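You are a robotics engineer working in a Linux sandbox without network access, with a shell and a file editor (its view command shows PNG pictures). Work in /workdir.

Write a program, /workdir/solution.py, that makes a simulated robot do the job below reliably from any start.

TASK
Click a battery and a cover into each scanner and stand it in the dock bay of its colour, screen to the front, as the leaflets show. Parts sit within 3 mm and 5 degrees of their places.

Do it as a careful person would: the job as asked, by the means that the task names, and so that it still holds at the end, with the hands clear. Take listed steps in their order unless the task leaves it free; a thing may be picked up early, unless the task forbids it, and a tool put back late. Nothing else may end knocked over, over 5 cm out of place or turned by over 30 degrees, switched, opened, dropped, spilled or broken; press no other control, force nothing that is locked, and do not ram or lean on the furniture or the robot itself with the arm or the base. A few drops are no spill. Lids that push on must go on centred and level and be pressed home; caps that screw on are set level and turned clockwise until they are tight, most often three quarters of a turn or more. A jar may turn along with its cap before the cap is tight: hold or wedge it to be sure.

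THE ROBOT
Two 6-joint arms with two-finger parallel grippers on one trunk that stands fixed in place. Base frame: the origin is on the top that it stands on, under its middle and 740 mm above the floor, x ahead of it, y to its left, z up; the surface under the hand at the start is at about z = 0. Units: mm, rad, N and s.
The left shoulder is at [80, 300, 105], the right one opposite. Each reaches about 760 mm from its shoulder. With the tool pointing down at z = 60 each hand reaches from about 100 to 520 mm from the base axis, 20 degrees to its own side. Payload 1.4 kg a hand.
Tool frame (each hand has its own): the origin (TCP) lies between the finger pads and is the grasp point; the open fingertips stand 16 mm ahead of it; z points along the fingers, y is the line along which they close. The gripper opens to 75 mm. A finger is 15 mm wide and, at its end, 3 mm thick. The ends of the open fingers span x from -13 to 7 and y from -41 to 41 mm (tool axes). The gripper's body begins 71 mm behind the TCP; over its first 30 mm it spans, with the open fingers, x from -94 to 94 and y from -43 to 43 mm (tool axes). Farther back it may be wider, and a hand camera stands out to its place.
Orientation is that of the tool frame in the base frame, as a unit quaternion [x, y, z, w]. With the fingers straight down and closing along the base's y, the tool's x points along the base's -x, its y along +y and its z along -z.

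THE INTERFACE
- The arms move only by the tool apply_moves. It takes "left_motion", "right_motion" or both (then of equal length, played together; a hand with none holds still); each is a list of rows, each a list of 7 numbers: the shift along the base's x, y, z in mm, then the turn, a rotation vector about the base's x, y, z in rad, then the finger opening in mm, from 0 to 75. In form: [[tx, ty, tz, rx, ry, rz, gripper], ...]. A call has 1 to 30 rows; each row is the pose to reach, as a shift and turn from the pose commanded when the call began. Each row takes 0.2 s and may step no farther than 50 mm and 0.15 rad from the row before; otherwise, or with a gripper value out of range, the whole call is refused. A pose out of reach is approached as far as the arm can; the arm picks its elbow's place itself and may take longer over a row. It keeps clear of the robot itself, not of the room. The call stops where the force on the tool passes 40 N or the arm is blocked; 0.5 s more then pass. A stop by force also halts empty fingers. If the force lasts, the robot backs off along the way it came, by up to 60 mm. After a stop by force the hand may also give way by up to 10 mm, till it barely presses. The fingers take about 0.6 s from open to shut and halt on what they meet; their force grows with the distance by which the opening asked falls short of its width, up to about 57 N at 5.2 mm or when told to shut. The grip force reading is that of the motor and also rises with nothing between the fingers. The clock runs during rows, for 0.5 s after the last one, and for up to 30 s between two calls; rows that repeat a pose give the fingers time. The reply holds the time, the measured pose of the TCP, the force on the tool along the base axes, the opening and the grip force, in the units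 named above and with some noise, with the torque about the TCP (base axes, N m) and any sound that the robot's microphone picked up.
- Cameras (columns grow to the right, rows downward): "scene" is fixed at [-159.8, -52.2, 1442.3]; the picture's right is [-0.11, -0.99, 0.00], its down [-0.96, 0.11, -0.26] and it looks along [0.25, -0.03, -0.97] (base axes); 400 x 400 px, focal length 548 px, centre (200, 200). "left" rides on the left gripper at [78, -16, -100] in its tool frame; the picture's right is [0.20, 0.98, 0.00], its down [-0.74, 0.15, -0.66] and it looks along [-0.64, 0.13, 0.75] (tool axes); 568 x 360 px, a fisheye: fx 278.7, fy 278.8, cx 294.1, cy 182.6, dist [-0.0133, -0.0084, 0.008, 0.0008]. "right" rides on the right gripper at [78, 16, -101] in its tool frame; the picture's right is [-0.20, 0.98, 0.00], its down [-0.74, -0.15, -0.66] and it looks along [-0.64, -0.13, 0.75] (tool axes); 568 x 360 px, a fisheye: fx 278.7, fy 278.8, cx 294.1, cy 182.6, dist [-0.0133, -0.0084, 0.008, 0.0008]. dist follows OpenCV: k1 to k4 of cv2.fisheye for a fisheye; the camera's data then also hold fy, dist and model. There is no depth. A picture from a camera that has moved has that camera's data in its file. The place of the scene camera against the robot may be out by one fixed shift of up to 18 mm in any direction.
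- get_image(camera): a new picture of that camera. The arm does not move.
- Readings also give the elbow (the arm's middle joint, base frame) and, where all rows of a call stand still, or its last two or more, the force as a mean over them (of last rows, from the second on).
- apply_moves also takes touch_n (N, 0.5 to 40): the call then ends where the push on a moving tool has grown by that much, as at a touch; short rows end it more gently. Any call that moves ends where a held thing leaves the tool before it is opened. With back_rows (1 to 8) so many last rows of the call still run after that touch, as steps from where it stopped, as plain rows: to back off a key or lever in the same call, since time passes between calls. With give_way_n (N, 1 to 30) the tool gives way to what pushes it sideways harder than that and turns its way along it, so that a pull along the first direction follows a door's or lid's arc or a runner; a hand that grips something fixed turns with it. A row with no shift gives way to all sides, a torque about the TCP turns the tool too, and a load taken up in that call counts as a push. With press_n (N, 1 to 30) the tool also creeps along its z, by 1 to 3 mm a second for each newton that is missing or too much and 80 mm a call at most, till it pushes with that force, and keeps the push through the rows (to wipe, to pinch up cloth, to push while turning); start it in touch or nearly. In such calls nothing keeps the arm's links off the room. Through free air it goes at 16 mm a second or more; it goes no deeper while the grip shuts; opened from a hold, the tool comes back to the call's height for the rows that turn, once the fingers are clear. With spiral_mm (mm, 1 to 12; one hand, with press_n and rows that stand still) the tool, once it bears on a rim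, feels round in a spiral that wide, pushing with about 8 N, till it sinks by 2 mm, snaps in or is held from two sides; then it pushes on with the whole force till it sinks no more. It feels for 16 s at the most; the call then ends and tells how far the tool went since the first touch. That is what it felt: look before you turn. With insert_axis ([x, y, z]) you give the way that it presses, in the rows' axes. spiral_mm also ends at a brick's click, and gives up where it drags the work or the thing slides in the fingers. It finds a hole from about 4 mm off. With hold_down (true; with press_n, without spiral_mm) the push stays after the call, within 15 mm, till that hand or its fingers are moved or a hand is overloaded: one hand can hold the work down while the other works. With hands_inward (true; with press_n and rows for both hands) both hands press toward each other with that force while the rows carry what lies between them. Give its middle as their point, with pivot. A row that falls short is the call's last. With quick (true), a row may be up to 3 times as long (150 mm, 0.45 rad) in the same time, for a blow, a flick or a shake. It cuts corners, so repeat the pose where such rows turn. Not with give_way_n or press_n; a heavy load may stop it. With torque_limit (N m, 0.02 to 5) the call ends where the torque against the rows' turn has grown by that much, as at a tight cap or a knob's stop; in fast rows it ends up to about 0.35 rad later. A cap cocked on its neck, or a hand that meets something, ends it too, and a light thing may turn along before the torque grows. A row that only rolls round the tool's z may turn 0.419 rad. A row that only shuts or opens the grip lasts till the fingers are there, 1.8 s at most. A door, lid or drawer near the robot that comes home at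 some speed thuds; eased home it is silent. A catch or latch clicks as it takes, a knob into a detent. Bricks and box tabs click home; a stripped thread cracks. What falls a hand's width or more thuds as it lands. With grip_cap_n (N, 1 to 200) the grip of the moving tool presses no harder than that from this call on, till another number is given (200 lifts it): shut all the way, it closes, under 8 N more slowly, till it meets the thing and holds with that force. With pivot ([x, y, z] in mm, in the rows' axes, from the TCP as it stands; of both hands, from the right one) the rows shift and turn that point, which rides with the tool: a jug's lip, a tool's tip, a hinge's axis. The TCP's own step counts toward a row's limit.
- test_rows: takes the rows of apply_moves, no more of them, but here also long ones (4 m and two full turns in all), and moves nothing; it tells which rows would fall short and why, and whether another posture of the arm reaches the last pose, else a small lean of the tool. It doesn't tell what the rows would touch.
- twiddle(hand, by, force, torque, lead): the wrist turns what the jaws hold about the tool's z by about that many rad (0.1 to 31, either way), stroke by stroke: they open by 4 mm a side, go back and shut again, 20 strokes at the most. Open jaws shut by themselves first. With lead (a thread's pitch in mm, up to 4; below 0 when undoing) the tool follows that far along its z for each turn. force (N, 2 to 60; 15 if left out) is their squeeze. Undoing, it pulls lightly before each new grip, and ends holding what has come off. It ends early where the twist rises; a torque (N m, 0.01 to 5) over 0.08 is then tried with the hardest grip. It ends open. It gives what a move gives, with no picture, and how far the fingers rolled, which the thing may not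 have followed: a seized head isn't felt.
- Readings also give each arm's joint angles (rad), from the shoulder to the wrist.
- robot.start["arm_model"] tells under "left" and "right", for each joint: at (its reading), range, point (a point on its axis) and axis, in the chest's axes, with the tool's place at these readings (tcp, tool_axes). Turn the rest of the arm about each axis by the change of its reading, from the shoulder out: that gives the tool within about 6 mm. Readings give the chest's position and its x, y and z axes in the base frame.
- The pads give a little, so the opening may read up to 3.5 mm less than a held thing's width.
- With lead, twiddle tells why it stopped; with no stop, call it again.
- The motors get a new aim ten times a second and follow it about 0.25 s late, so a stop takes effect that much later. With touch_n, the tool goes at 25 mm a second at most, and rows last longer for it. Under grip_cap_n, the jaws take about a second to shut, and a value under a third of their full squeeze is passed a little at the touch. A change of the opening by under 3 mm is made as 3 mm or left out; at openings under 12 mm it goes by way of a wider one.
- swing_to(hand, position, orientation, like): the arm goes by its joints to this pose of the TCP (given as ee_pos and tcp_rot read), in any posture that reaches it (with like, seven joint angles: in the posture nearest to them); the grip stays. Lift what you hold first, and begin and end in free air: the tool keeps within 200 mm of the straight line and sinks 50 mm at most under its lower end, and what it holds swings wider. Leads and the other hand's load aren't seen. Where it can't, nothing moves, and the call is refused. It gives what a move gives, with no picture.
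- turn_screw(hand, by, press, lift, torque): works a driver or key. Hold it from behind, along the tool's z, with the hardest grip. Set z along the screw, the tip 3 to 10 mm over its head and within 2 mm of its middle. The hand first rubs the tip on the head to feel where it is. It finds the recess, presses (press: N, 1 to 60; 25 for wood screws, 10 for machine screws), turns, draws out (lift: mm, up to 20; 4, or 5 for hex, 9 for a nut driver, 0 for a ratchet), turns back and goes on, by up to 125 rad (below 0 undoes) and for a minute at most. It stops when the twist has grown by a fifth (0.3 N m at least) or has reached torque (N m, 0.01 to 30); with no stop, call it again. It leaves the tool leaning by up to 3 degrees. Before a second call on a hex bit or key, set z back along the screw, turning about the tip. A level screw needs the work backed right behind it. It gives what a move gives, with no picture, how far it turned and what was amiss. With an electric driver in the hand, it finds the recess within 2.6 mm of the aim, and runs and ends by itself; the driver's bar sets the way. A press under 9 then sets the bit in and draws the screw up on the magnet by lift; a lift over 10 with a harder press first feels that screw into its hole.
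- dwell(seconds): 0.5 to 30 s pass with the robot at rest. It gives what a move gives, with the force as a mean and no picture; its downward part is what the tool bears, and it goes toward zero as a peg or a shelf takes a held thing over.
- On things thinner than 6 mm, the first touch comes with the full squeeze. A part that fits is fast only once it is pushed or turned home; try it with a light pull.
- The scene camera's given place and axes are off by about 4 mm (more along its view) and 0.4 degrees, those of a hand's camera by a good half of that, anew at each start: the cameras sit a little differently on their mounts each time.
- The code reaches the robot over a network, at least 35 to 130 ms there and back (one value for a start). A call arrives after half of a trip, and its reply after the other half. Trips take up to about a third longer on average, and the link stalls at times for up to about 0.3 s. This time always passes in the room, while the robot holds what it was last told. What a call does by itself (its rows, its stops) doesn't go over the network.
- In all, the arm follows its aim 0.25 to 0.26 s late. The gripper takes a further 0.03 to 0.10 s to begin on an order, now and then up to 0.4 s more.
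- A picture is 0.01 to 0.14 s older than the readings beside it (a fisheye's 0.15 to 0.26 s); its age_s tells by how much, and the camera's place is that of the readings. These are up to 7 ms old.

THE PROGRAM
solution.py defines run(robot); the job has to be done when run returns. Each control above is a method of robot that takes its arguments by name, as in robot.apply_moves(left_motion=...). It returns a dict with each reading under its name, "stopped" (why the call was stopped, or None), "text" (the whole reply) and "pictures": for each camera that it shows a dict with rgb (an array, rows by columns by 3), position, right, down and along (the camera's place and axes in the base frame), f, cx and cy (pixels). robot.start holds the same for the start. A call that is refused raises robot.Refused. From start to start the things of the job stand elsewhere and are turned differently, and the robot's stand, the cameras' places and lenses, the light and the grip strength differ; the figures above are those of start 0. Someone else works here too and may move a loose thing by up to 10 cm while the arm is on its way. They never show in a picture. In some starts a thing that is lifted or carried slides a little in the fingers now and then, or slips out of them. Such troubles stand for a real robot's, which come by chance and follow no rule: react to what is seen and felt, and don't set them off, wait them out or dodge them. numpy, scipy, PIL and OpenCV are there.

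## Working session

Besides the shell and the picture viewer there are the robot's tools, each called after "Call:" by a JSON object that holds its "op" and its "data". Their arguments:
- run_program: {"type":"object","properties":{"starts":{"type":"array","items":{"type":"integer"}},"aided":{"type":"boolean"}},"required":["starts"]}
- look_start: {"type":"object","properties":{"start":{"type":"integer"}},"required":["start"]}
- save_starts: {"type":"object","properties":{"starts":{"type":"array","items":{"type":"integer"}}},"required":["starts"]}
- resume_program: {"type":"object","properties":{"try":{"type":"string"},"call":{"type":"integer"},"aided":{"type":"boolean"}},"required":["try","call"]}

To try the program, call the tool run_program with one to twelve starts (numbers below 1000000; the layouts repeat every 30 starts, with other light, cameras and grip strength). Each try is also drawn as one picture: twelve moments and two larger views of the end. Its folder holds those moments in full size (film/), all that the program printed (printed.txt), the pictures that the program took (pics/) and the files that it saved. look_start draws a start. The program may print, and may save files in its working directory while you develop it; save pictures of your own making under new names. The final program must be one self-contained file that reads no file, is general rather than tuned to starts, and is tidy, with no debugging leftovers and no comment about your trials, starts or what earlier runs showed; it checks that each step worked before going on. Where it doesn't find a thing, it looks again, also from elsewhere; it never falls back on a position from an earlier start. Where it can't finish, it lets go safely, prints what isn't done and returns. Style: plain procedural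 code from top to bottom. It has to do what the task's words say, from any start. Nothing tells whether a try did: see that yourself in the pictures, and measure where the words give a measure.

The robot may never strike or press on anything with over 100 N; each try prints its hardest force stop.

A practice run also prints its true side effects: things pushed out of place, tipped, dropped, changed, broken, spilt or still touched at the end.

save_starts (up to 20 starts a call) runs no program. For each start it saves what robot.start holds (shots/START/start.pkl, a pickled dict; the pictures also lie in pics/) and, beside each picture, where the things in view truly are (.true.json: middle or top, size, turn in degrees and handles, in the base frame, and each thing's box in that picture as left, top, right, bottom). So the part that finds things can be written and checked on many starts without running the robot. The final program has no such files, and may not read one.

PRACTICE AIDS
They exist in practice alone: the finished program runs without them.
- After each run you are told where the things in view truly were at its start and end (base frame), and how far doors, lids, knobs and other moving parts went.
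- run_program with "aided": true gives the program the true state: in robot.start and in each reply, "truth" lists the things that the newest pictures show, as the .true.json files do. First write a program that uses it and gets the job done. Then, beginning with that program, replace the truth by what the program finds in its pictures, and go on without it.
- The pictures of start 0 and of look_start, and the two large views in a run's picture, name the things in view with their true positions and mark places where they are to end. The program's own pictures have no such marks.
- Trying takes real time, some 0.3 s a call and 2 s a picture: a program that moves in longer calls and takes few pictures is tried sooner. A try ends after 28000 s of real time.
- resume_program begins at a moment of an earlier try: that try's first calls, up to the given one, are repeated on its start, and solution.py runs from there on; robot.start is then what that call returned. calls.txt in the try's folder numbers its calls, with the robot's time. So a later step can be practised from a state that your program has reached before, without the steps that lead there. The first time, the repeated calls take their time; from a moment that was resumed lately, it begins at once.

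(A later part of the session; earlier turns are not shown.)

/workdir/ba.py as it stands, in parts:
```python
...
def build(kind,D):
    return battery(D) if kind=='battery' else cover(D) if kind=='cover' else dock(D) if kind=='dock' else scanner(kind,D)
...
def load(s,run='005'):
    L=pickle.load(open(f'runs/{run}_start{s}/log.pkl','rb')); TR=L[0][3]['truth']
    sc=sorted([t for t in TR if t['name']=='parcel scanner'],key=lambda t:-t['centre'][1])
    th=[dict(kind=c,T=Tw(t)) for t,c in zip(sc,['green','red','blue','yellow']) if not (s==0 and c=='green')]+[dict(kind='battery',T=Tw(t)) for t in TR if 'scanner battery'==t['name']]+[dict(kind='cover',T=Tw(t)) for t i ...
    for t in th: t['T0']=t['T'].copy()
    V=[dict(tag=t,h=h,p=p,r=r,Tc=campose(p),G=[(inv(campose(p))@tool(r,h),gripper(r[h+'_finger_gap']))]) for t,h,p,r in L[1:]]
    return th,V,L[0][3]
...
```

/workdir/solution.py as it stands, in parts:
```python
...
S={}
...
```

View /workdir/tmp/a.png

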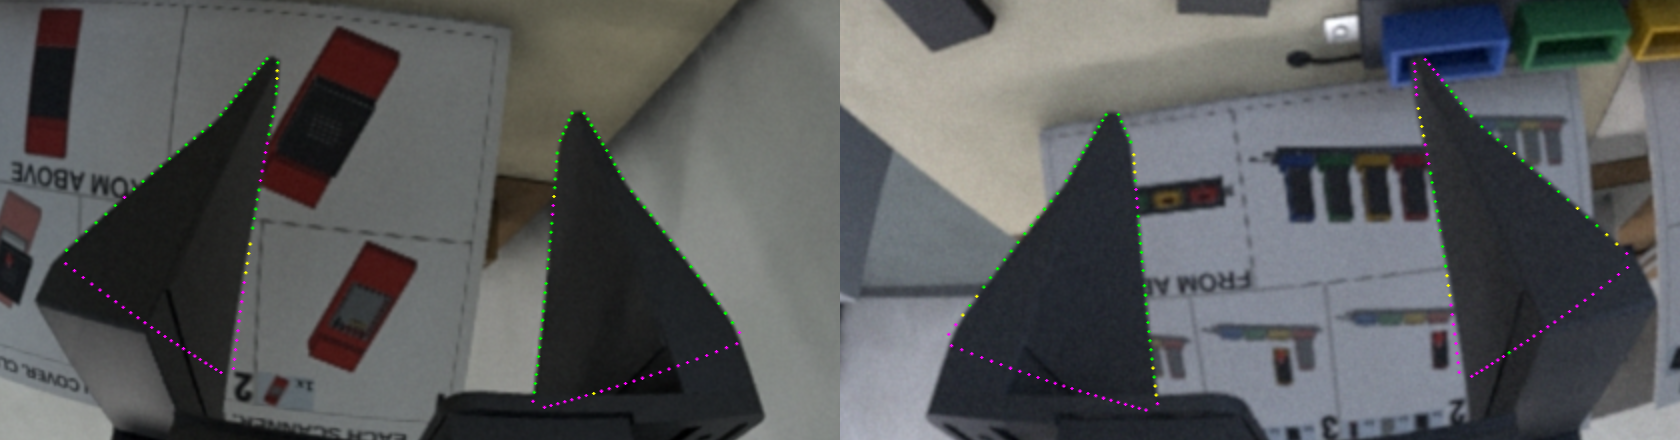

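```bash
cd /workdir; mkdir -p src
cat > src/10_head.py <<'EOF'
"""Clicks a battery and a cover into each scanner and stands it in the dock bay of its colour.

The hand cameras find every part by fitting its outline to the picture. The same fits correct the arms' joint
readings. Each scanner is brought to where both hands reach, gets its battery and its cover there, is passed from one
hand to the other so that it is held from the screen side, and is lowered into its bay.

Units are mm, rad and N. A pose is a 4 x 4 matrix. A part's own frame stands in the middle of its underside as it lies
on the table, with x across it, y toward its head and z up.
"""
import cv2
import numpy as np
from scipy.spatial import ConvexHull
from scipy.spatial.transform import Rotation

HANDS = ("left", "right")
SIDE = {"left": 1, "right": -1}
OTHER = {"left": "right", "right": "left"}
COLOURS = ("red", "yellow", "green", "blue")

SIZE = {"scanner": (56, 150, 28), "battery": (36, 56, 18), "cover": (52, 72, 13.5)}
SEAT = {"battery": 9.0, "cover": 18.0}
RIM_TOP = 19.0
BAY_PITCH, BAY_TOP, BAY_FLOOR = 87.0, 39.5, 12.0

PAINT = {"table": (170, 160, 135), "red": (150, 50, 48), "yellow": (165, 135, 35), "green": (50, 120, 70),
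         "blue": (55, 90, 165), "black": (58, 58, 62), "grey": (165, 165, 168), "finger": (60, 60, 65),
         "hand": (60, 60, 65)}

JOINTS = [0, 1, 3, 4, 5, 6]
PLAY = np.array([0.006, 0.014, 0.014, 0.012, 0.011, 0.011])
SLOP = np.radians([0.2, 0.15, 0.2, 0.25, 0.25, 0.2])
SLOTS = 40

arms = {}
things = []
world = {}


class Trouble(Exception):
    """A step did not work out."""


# ---------------------------------------------------------------- poses

def turn(vector):
    return Rotation.from_rotvec(vector).as_matrix()


def frame(rotation, place):
    rotation, place = np.asarray(rotation, float), np.asarray(place, float)
    pose = np.zeros(np.broadcast_shapes(rotation.shape[:-2], place.shape[:-1]) + (4, 4))
    pose[..., :3, :3], pose[..., :3, 3], pose[..., 3, 3] = rotation, place, 1
    return pose


def shift(x=0.0, y=0.0, z=0.0):
    return frame(np.eye(3), [x, y, z])


def flat(x, y, yaw):
    return frame(turn([0, 0, yaw]), [x, y, 0])


def yaw_of(pose):
    return np.arctan2(pose[1, 0], pose[0, 0])


def twist(six):
    return frame(turn(six[3:]), six[:3])


def untwist(pose):
    return np.r_[pose[:3, 3], Rotation.from_matrix(pose[:3, :3]).as_rotvec()]


def inverse(pose):
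    return np.linalg.inv(pose)


def apply(pose, points):
    return np.asarray(points, float) @ np.swapaxes(pose[..., :3, :3], -1, -2) + pose[..., None, :3, 3]


def pointing(place, yaw=0.0, tilt=0.0):
    """Tool pose that points down, tilted toward where its camera looks and then turned about the vertical."""
    return frame(turn([0, 0, yaw]) @ turn([0, -tilt, 0]) @ np.diag([-1.0, 1, -1]), place)


def apart(first, second):
    return np.linalg.norm(first[:2, 3] - second[:2, 3])


EOF
cat > src/20_arm.py <<'EOF'
# ---------------------------------------------------------------- arms

def set_up_arm(hand, start):
    model = start["arm_model"][hand]
    chest = frame(np.transpose(start["chest axes"]), start["chest position"])
    axis = np.array(model["axis"])[JOINTS] @ chest[:3, :3].T
    tool = frame(Rotation.from_matrix(np.transpose(model["tool_axes"])).as_matrix(), model["tcp"])
    arm = arms[hand] = {
        "at": np.array(model["at"])[JOINTS], "range": np.array(model["range"])[JOINTS],
        "point": apply(chest, np.array(model["point"])[JOINTS]), "axis": axis / np.linalg.norm(axis, axis=1)[:, None],
        "tool": chest @ tool, "first": 12 * HANDS.index(hand), "bias": np.zeros(12), "play": np.zeros(6),
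        "opening": 75.0, "gap": start[hand + "_finger_gap"], "held": None}
    arm["square"] = arm["at"] * [0, 1, 1, 1, 0, 0] + [0, 0, 0, 0, np.pi / 2, 0]
    arm["q"] = joints_for(hand, read_pose(hand, start), exact=True)
    arm["stated mount"] = arm["mount"] = inverse(read_pose(hand, start)) @ camera_pose(start["pictures"][hand])
    tools, points, axes = chain(hand, arm["square"])
    arm["plane"] = tools[0], points[0], axes[0]


def read_pose(hand, reply):
    return frame(Rotation.from_quat(reply[hand + "_tcp_rot"]).as_matrix(), reply[hand + "_ee_pos"])


def chain(hand, q):
    """Tool poses, points on the joints and joint axes for rows of joint angles."""
    arm, q = arms[hand], np.atleast_2d(q)
    pose, points, axes = np.tile(np.eye(4), (len(q), 1, 1)), [], []
    for j, (point, axis) in enumerate(zip(arm["point"], arm["axis"])):
        points.append(pose[:, :3, :3] @ point + pose[:, :3, 3])
        axes.append(pose[:, :3, :3] @ axis)
        rotation = turn(np.outer(q[:, j] - arm["at"][j], axis))
        pose = pose @ frame(rotation, point - rotation @ point)
    return pose @ arm["tool"], np.stack(points, 1), np.stack(axes, 1)


def jacobian(hand, q, place=None):
    """How a point that rides on the tool shifts, and how it turns, with each joint."""
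    tools, points, axes = chain(hand, q)
    place = tools[0, :3, 3] if place is None else place
    return np.vstack([np.cross(axes[0], place - points[0]).T, axes[0].T])


def joints_for(hand, poses, exact=False):
    """Joint angles, elbow up, for one tool pose or many; nan where the arm is too short."""
    arm = arms[hand]
    tool, point, axis = arm["plane"] if "plane" in arm else [part[0] for part in chain(hand, arm["square"])]
    wrist = point[4] + axis[4] * ((point[5] - point[4]) @ axis[4])
    motion = np.reshape(poses, (-1, 4, 4)) @ inverse(tool)
    reach = apply(motion, [wrist])[:, 0] - point[0]
    bearing = np.arctan2(reach[:, 1], reach[:, 0])
    lean = Rotation.from_matrix(tool[:3, :3] @ np.diag([-1.0, 1, -1]))
    rest = Rotation.from_rotvec(np.outer(-bearing, [0, 0, 1])) * Rotation.from_matrix(motion[:, :3, :3])
    pitch, sway, roll = (lean.inv() * rest * lean).as_euler("YXZ").T
    shoulder, elbow, knuckle, wrist = [complex(*(p - point[0])[::2]) for p in (point[1], point[2], point[3], wrist)]
    aim = np.hypot(reach[:, 0], reach[:, 1]) + 1j * reach[:, 2] - (wrist - knuckle) * np.exp(-1j * pitch) - shoulder
    upper, lower = elbow - shoulder, knuckle - elbow
    cosine = (abs(upper) ** 2 + abs(aim) ** 2 - abs(lower) ** 2) / (2 * abs(upper) * abs(aim))
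    raised = abs(upper) * np.exp(1j * (np.angle(aim) + np.arccos(np.clip(cosine, -1, 1))))
    first, second = np.angle(upper / raised), np.angle(lower / (aim - raised))
    q = arm["square"] + np.c_[bearing * np.sign(axis[0, 2]), first, second - first, pitch - second,
                              sway * np.sign(axis[4, 0]), roll * np.sign(axis[5, 2])]
    q[np.abs(cosine) > 1] = np.nan
    if np.ndim(poses) > 2:
        return q
    if exact and not np.isnan(q).any():
        now = chain(hand, q)[0][0]
        miss = np.r_[poses[:3, 3] - now[:3, 3], untwist(poses @ inverse(now))[3:]]
        q += np.linalg.lstsq(jacobian(hand, q), miss, rcond=1e-6)[0]
    return q[0]


def offset(hand):
    """What has to be added to the joint readings to give the true angles."""
    return arms[hand]["bias"][:6] + arms[hand]["bias"][6:]


def true_joints(hand):
    return arms[hand]["q"] + offset(hand)


def tool_pose(hand):
    return chain(hand, true_joints(hand))[0][0]


def joint_room(hand, q):
    """How far true joint angles stay from the nearest stop."""
    low, high = arms[hand]["range"].T + offset(hand)
    return np.nan_to_num(np.minimum(q - low, high - q).min(-1), nan=-1.0)


# ---------------------------------------------------------------- clearance

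def hand_balls(hand, opening):
    """Balls (x, y, z, radius) in the tool frame that fill the hand. The first eight are the fingers' ends."""
    ends = [(5, 1.5, 14, 2), (-5, 1.5, 14, 2), (4, 2.5, 4, 3), (-14, 2, 4, 3)]
    finger = [(3, 3.5, -9, 4), (-10, 3, -6, 4), (-23, 2, -8, 4), (0, 6, -26, 7), (-36, 3, -26, 7), (-4, 11, -48, 12),
              (-30, 8, -48, 11), (-58, 6, -48, 10), (-88, 11, -62, 13), (-4, 11, -64, 13), (-46, 11, -64, 13)]
    balls = [(x, s * (opening / 2 + y), z, r) for part in (ends, finger) for s in (-1, 1) for x, y, z, r in part]
    balls += [(x, y, -80, 15) for x in (-15, -78) for y in (-32, 0, 32)]
    balls += [(80, -16 * SIDE[hand], -100, 15), (52, -12 * SIDE[hand], -106, 9), (20, -8 * SIDE[hand], -110, 9)]
    return np.array(balls + [(-45, 0, z, 33) for z in (-100, -135, -170, -205)], float)


def arm_balls(hand, q, opening):
    """Centres (rows of q, balls, 3) and radii of the balls that fill the hand and then the forearm."""
    tools, points, _ = chain(hand, q)
    balls = hand_balls(hand, opening)
    links = [points[:, 4]] + [points[:, 2] + (points[:, 3] - points[:, 2]) * t for t in np.linspace(1, 0, 6)]
    centres = np.concatenate([apply(tools, balls[:, :3]), np.stack(links, 1)], 1)
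    return centres, np.r_[balls[:, 3], [38] * 7], tools, points


def load_balls(kind):
    """Balls that fill a part, in its own frame."""
    width, length, height = SIZE[kind]
    r = height / 2 if kind != "scanner" else 9
    balls = [(x, y, r, r) for x in np.linspace(r - width / 2, width / 2 - r, 3)
             for y in np.linspace(r - length / 2, length / 2 - r, int(length / 16) + 1)]
    if kind == "scanner":
        balls += [(x, y, 22, 10) for x in (-17, 17) for y in (-27, 0, 27, 62)]
    return np.array(balls, float)


def blocks(skip=()):
    """Pose of the middle and half size of a box round everything that stands on the table."""
    found = []
    for thing in things:
        if thing["kind"] == "dock":
            parts = [((0, 1, 6), (200, 35, 6)), ((0, 0, 20), (168, 17, 20))]
        else:
            width, length, height = SIZE[thing["kind"]]
            height = 32 if thing.get("cover") else height
            parts = [((0, 0, height / 2), (width / 2, length / 2, height / 2))]
        if not thing["hand"] and not any(thing is other for other in skip):
            found += [(thing["pose"] @ shift(*middle), np.array(half)) for middle, half in parts]
    return found


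def block_distance(points, pose, half):
    out = np.abs(apply(inverse(pose), points)) - half
    return np.linalg.norm(np.maximum(out, 0), axis=-1) + np.minimum(out.max(-1), 0)


def line_distance(points, first, last):
    first, last = np.asarray(first, float)[..., None, :], np.asarray(last, float)[..., None, :]
    along = np.clip(((points - first) * (last - first)).sum(-1) / ((last - first) ** 2).sum(-1), 0, 1)
    return np.linalg.norm(points - first - along[..., None] * (last - first), axis=-1)


def leaflet_distance(points):
    """Distance from the leaflets, which lean back behind the dock."""
    dock = find("dock")
    foot = dock["pose"][0, 3] + 25 if dock else 440
    return np.maximum((foot + 0.36 * points[..., 2] - points[..., 0]) * 0.94, points[..., 2] - 275)


def clearance(hand, q, opening, load=None, skip=(), partner=True):
    """Least room round the arm, and round a load (kind, pose in the tool frame), for rows of true joint angles."""
    centres, radii, tools, points = arm_balls(hand, q, opening)
    above = np.where(np.arange(len(radii)) < 8, 99, centres[..., 2] - radii).min(1)
    own = len(radii) - 7
    base = arms[hand]["point"][0] * [1, 1, 0]
    body = np.minimum(line_distance(centres[:, :own], base, base + [0, 0, 70]) - 58,
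                      line_distance(centres[:, :own], points[:, 1], points[:, 2]) - 33)
    room = np.minimum(above, (body - radii[:own]).min(1))
    if load:
        balls = load_balls(load[0])
        carried = apply(tools @ load[1], balls[:, :3])
        room = np.minimum(room, (line_distance(carried, base, base + [0, 0, 110]) - 45 - balls[:, 3]).min(1))
        centres, radii = np.concatenate([centres, carried], 1), np.r_[radii, balls[:, 3]]
    gaps = [line_distance(centres, [0, 0, -40], [0, 0, 15]) - 56, line_distance(centres, [0, 0, 0], [0, 0, 700]) - 26,
            leaflet_distance(centres)]
    gaps += [block_distance(centres, pose, half) for pose, half in blocks(skip)]
    if partner:
        others, sizes, _, joints = arm_balls(OTHER[hand], true_joints(OTHER[hand]), arms[OTHER[hand]]["gap"])
        gaps.append((np.linalg.norm(centres[:, :, None] - others[0], axis=-1) - sizes).min(-1))
        gaps.append(line_distance(centres, joints[0, 1], joints[0, 2]) - 45)
    return np.minimum(room, (np.min(gaps, 0) - radii).min(1))


def load_of(hand):
    held = arms[hand]["held"]
    return held and (held["kind"], held["grip"])


# ---------------------------------------------------------------- motion

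def note_joints(hand, q, commanded=0.0):
    """Takes in a new reading, and tracks how far each joint's aim leads it and how stale its slop has become."""
    arm = arms[hand]
    if np.isnan(q).any():
        return
    moved = q - arm["q"]
    lead = np.clip(arm["play"] + commanded - moved, -1.5 * PLAY, 1.5 * PLAY)
    sliding = np.clip(np.abs(moved) / 0.02, 0, 1)
    arm["play"] = lead + sliding * (np.sign(moved) * PLAY - lead)
    arm["q"] = q
    keep = np.exp(-np.linalg.norm(moved) / 0.4 - np.minimum(np.abs(moved), 0.005) * 20)
    rows = arm["first"] + 6 + np.arange(6)
    arm["bias"][6:] *= keep
    world["spread"][rows] *= keep[:, None]
    world["spread"][:, rows] *= keep
    world["spread"][rows, rows] += (1 - keep ** 2) * SLOP ** 2
    if arm["held"]:
        arm["held"]["pose"] = tool_pose(hand) @ arm["held"]["grip"]


def rows_for(hand, aims, opening):
    """Rows of apply_moves that take the joints' aims through these values."""
    arm = arms[hand]
    tools = chain(hand, np.vstack([arm["q"] + arm["play"], aims]))[0]
    turns = Rotation.from_matrix(tools[1:, :3, :3] @ tools[0, :3, :3].T).as_rotvec()
    return np.c_[tools[1:, :3, 3] - tools[0, :3, 3], turns, np.full(len(turns), opening)].tolist()


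def command(hand, aims, **options):
    """One call of apply_moves."""
    arm = arms[hand]
    before = arm["q"] + arm["play"]
    reply = world["robot"].apply_moves(**{hand + "_motion": rows_for(hand, aims, arm["opening"])}, **options)
    note_joints(hand, joints_for(hand, read_pose(hand, reply), exact=True), aims[-1] - before)
    arm["gap"] = reply[hand + "_finger_gap"]
    return reply


def follow(hand, path, speed=40.0, rest=2, **options):
    """Runs along rows of true joint angles, at this many mm a row. Each aim leads its joint by the friction."""
    arm = arms[hand]
    path = np.vstack([true_joints(hand), path])
    tools = chain(hand, path)[0]
    turned = Rotation.from_matrix(tools[1:, :3, :3] @ np.swapaxes(tools[:-1, :3, :3], 1, 2)).magnitude()
    length = np.maximum(np.linalg.norm(np.diff(tools[:, :3, 3], axis=0), axis=1) / speed, turned / min(0.11, speed / 250))
    length = np.r_[0, np.cumsum(length + 1e-6)]
    steps = np.linspace(0, length[-1], int(np.ceil(length[-1])) + 1)
    path = np.transpose([np.interp(steps, length, column) for column in path.T]) - offset(hand)
    reply, lead, aims = None, arm["play"], []
    for last, q in zip(path, path[1:]):
        lead = lead + np.clip(np.abs(q - last) / 0.002, 0, 1) * (np.sign(q - last) * PLAY - lead)
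        aims.append(q + lead)
    aims += aims[-1:] * rest
    for first in range(0, len(aims), 24):
        reply = command(hand, aims[first:first + 24], **options)
        if reply["stopped"]:
            break
    return reply


def straight(hand, first, last, step=12.0):
    """True joint angles along the straight line between two tool poses, without the first."""
    spin = untwist(last @ inverse(first))[3:]
    count = int(max(np.linalg.norm(last[:3, 3] - first[:3, 3]) / step, np.linalg.norm(spin) / 0.1)) + 1
    t = np.linspace(0, 1, count + 1)[1:, None]
    q = joints_for(hand, frame(turn(t * spin) @ first[:3, :3], first[:3, 3] + t * (last[:3, 3] - first[:3, 3])))
    q[-1] = joints_for(hand, last, exact=True)
    return q


def checked(reply):
    if reply["stopped"]:
        raise Trouble("the move was stopped: " + reply["stopped"])
    return reply


def slide(hand, goal, speed=12.0, **options):
    """Goes straight to a tool pose nearby."""
    path = straight(hand, tool_pose(hand), goal, step=5.0)
    if joint_room(hand, path).min() < -0.02:
        raise Trouble("a pose is out of reach")
    return follow(hand, path, speed, **options)


def swing(first, last):
    count = int(np.abs(last - first).max() / 0.035) + 1
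    return first + np.linspace(0, 1, count + 1)[1:, None] * (last - first)


def ways(hand, goal):
    """Paths to a tool pose, the plainest first: up, across by the joints, and down."""
    here, q = tool_pose(hand), true_joints(hand)
    middle = np.array([0, 0.1, 1.25, 1.1, np.pi / 2, 0])
    for height in (0, 70, 100, 140, 190):
        ends = [shift(z=max(0, height - pose[2, 3])) @ pose for pose in (here, goal)]
        up, down = straight(hand, here, ends[0]), straight(hand, goal, ends[1])[::-1]
        up, down = np.vstack([q, up]), np.vstack([down, joints_for(hand, goal, exact=True)])
        up = up[np.minimum.accumulate(joint_room(hand, up)) > min(0.03, joint_room(hand, q) - 0.001)]
        down = down[np.minimum.accumulate(joint_room(hand, down[::-1]))[::-1] > 0.01]
        if not len(up) or not len(down):
            continue
        yield np.vstack([up, swing(up[-1], down[0]), down])
        across = straight(hand, chain(hand, up[-1])[0][0], chain(hand, down[0])[0][0])
        if joint_room(hand, across).min() > 0.02 and np.abs(np.diff(np.vstack([up[-1], across]), axis=0)).max() < 0.3:
            yield np.vstack([up, across, down])
        for share in (0.5, 0.0, 1.0) if height > 100 else ():
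            between = up[-1] + share * (down[0] - up[-1])
            via = np.r_[between[0], middle[1:5], between[5]]
            yield np.vstack([up, swing(up[-1], via), swing(via, down[0]), down])


def plan_way(hand, goal, skip=()):
    """The first path that keeps clear of everything and that the robot accepts, or None."""
    for path in ways(hand, goal):
        room = clearance(hand, path, max(arms[hand]["gap"], arms[hand]["opening"]), load_of(hand), skip)
        places = chain(hand, path)[0][:, :3, 3]
        from_start, from_goal = [np.linalg.norm(places - end, axis=1) for end in (places[0], places[-1])]
        need = np.minimum(14, np.minimum(room[0] - 1.5 + 0.1 * from_start, room[-1] - 1.5 + 0.1 * from_goal))
        if (room >= need).all() and (places[:, 2] > min(places[0, 2], places[-1, 2], 60) - 3).all():
            if accepted(hand, path):
                return path
    return None


def accepted(hand, path):
    aims = path[np.linspace(0, len(path) - 1, min(len(path), 24)).round().astype(int)] - offset(hand)
    reply = world["robot"].test_rows(**{hand + "_motion": rows_for(hand, aims, arms[hand]["opening"])})
    return not any("fall short" in key for key in reply)


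def travel(hand, goal, skip=()):
    path = plan_way(hand, goal, skip)
    if path is None:
        raise Trouble("no clear way for the %s hand" % hand)
    checked(follow(hand, path, 26.0 if arms[hand]["held"] else 38.0))


def set_fingers(hand, opening):
    arm = arms[hand]
    arm["opening"] = float(opening)
    return command(hand, [arm["q"] + arm["play"]] * 4)


def find(kind, colour=None):
    return next((thing for thing in things if thing["kind"] == kind and thing["colour"] == colour), None)


EOF
cat > src/30_cam.py <<'EOF'
# ---------------------------------------------------------------- cameras

def camera_pose(picture):
    axes = np.transpose([picture["right"], picture["down"], picture["along"]])
    return frame(Rotation.from_matrix(axes).as_matrix(), picture["position"])


EOF
cat > dev_survey.py <<'EOF'
import pickle
def run(robot):
    world.update(robot=robot, spread=np.zeros((24+3*SLOTS,)*2))
    for h in HANDS: set_up_arm(h, robot.start)
    out=open('out.txt','w'); L=[('start',None,None,{k:v for k,v in robot.start.items() if k!='pictures'})]
    for h in HANDS:
        s=SIDE[h]
        for x,y,z,yaw,tilt in [(300,300,160,0,10),(270,400,150,85,0),(240,340,150,85,0),(250,300,150,-85,0),(250,130,150,-105,0),(300,130,160,-10,10)]:
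            goal=pointing([x,s*y,z],np.radians(s*yaw),np.radians(tilt))
            try: travel(h,goal)
            except Trouble as e: print(h,x,y,e,file=out); continue
            print(h,untwist(inverse(goal)@tool_pose(h))*[1,1,1,57,57,57],file=out)
            L.append(('s',h,robot.get_image(camera=h)['pictures'][h],arms[h]['gap']))
        travel(h,pointing([300,s*330,160],0,0.2))
    pickle.dump(L,open('log.pkl','wb'))
EOF
cat src/*.py dev_survey.py > solution.py; cat > tmp/t2.py <<'EOF'
import pickle, solution as S, numpy as np, time
np.set_printoptions(precision=2,suppress=True,linewidth=170)
st=pickle.load(open('shots/0/start.pkl','rb')); S.world.update(spread=np.zeros((144,144)))
for h in S.HANDS: S.set_up_arm(h,st)
rng=np.random.default_rng(0)
for h in S.HANDS:
    a=S.arms[h]; print(a['q']-np.array(st[h+'_joint angles'])[S.JOINTS])
    q=a['square']+rng.uniform(-.7,.7,(200,6)); T=S.chain(h,q)[0]; q2=S.joints_for(h,T); print(np.nanmax(np.abs(q-q2),0)*1000, np.isnan(q2).any(1).sum(), np.abs(S.joints_for(h,T[0],True)-q[0]).max())
    s=S.SIDE[h]
    for x,y,z,yaw,tilt in [(300,300,160,0,10),(270,400,150,85,0),(240,340,150,85,0),(250,300,150,-85,0),(250,130,150,-105,0),(300,130,160,-10,10)]:
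        q=S.joints_for(h,S.pointing([x,s*y,z],np.radians(s*yaw),np.radians(tilt))); print(np.degrees(q),S.joint_room(h,q).round(2),S.clearance(h,q,75))
EOF
python3 tmp/t2.py
```

```text
[ 0.  0. -0.  0. -0.  0.]
[0.52 0.42 0.79 0.48 0.52 0.45] 0 4.1992320720662946e-07
[ -0.    -6.09 101.5   74.58  90.    -0.  ] 0.23 [90.88]
[-33.92  -2.96 101.84  81.12  90.    51.08] 0.12 [99.]
[-24.5  -15.02 111.91  83.11  90.    60.5 ] 0.09 [94.83]
[ 12.73 -15.73 112.43  83.31  90.   -72.27] 0.08 [98.02]
[ 49.94   1.35  97.59  81.06  90.   -55.06] 0.12 [99.]
[34.16  5.62 89.8  75.43 94.08 23.83] 0.22 [99.]
[ 0.  0.  0. -0.  0.  0.]
[1.34 0.21 0.34 0.55 0.88 1.17] 0 3.366292800066617e-09
[  0.01  -6.08 101.49  74.58  90.     0.01] 0.23 [90.84]
[-33.93  -2.95 101.82  81.12  90.    51.07] 0.12 [99.]
[-24.52 -15.01 111.91  83.1   90.    60.48] 0.09 [94.9]
[ 12.76 -15.75 112.44  83.31  90.   -72.24] 0.08 [97.96]
[ 49.97   1.34  97.59  81.06  90.   -55.03] 0.12 [99.]
[34.16  5.64 89.78 75.44 94.07 23.84] 0.22 [99.]
```

```bash
cd /workdir && ls -la && cat src/10_head.py
```

```text
total 132
drwxr-xr-x  8 agent agent  4096 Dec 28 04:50 .
drwxr-xr-x 22 root  root   4096 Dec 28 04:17 ..
-rw-r--r--  1 agent agent  2677 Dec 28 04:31 ba.py
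-rw-r--r--  1 agent agent  2952 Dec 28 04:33 ba2.py
-rw-r--r--  1 agent agent  1480 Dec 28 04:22 base_x.py
-rw-r--r--  1 agent agent  1348 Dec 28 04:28 cam.py
-rw-r--r--  1 agent agent   868 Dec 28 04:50 dev_survey.py
-rw-r--r--  1 agent agent  2590 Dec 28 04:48 fba.py
-rw-r--r--  1 agent agent  1201 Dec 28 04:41 fr.py
-rw-r--r--  1 agent agent   896 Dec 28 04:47 fr2.py
-rw-r--r--  1 agent agent  1835 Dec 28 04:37 kerr.py
-rw-r--r--  1 agent agent  1542 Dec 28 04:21 kin.py
-rw-r--r--  1 agent agent   930 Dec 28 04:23 mont.py
drwxr-xr-x  2 agent agent  4096 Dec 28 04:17 pics
drwxr-xr-x  9 agent agent  4096 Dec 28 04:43 runs
-rw-r--r--  1 agent agent  1692 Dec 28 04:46 selfc.py
-rw-r--r--  1 agent agent   513 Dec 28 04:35 sh.py
drwxr-xr-x 32 agent agent  4096 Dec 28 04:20 shots
-rw-r--r--  1 agent agent 20212 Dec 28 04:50 solution.py
drwxr-xr-x  2 agent agent  4096 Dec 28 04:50 src
drwxr-xr-x  3 agent agent  4096 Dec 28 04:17 start0
drwxr-xr-x  2 agent agent  4096 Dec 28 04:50 tmp
-rw-r--r--  1 agent agent  7374 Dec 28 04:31 vis.py
-rw-r--r--  1 agent agent  1248 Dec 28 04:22 x1.py
-rw-r--r--  1 agent agent  1784 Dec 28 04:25 x2.py
-rw-r--r--  1 agent agent  1702 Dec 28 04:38 x3.py
-rw-r--r--  1 agent agent  2132 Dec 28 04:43 x4.py
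"""Clicks a battery and a cover into each scanner and stands it in the dock bay of its colour.

The hand cameras find every part by fitting its outline to the picture. The same fits correct the arms' joint
readings. Each scanner is brought to where both hands reach, gets its battery and its cover there, is passed from one
hand to the other so that it is held from the screen side, and is lowered into its bay.

Units are mm, rad and N. A pose is a 4 x 4 matrix. A part's own frame stands in the middle of its underside as it lies
on the table, with x across it, y toward its head and z up.
"""
import cv2
import numpy as np
from scipy.spatial import ConvexHull
from scipy.spatial.transform import Rotation

HANDS = ("left", "right")
SIDE = {"left": 1, "right": -1}
OTHER = {"left": "right", "right": "left"}
COLOURS = ("red", "yellow", "green", "blue")

SIZE = {"scanner": (56, 150, 28), "battery": (36, 56, 18), "cover": (52, 72, 13.5)}
SEAT = {"battery": 9.0, "cover": 18.0}
RIM_TOP = 19.0
BAY_PITCH, BAY_TOP, BAY_FLOOR = 87.0, 39.5, 12.0

PAINT = {"table": (170, 160, 135), "red": (150, 50, 48), "yellow": (165, 135, 35), "green": (50, 120, 70),
         "blue": (55, 90, 165), "black": (58, 58, 62), "grey": (165, 165, 168), "finger": (60, 60, 65),
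         "hand": (60, 60, 65)}

JOINTS = [0, 1, 3, 4, 5, 6]
PLAY = np.array([0.006, 0.014, 0.014, 0.012, 0.011, 0.011])
SLOP = np.radians([0.2, 0.15, 0.2, 0.25, 0.25, 0.2])
SLOTS = 40

arms = {}
things = []
world = {}


class Trouble(Exception):
    """A step did not work out."""


# ---------------------------------------------------------------- poses

def turn(vector):
    return Rotation.from_rotvec(vector).as_matrix()


def frame(rotation, place):
    rotation, place = np.asarray(rotation, float), np.asarray(place, float)
    pose = np.zeros(np.broadcast_shapes(rotation.shape[:-2], place.shape[:-1]) + (4, 4))
    pose[..., :3, :3], pose[..., :3, 3], pose[..., 3, 3] = rotation, place, 1
    return pose


def shift(x=0.0, y=0.0, z=0.0):
    return frame(np.eye(3), [x, y, z])


def flat(x, y, yaw):
    return frame(turn([0, 0, yaw]), [x, y, 0])


def yaw_of(pose):
    return np.arctan2(pose[1, 0], pose[0, 0])


def twist(six):
    return frame(turn(six[3:]), six[:3])


def untwist(pose):
    return np.r_[pose[:3, 3], Rotation.from_matrix(pose[:3, :3]).as_rotvec()]


def inverse(pose):
    return np.linalg.inv(pose)


def apply(pose, points):
    return np.asarray(points, float) @ np.swapaxes(pose[..., :3, :3], -1, -2) + pose[..., None, :3, 3]


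def pointing(place, yaw=0.0, tilt=0.0):
    """Tool pose that points down, tilted toward where its camera looks and then turned about the vertical."""
    return frame(turn([0, 0, yaw]) @ turn([0, -tilt, 0]) @ np.diag([-1.0, 1, -1]), place)


def apart(first, second):
    return np.linalg.norm(first[:2, 3] - second[:2, 3])
```

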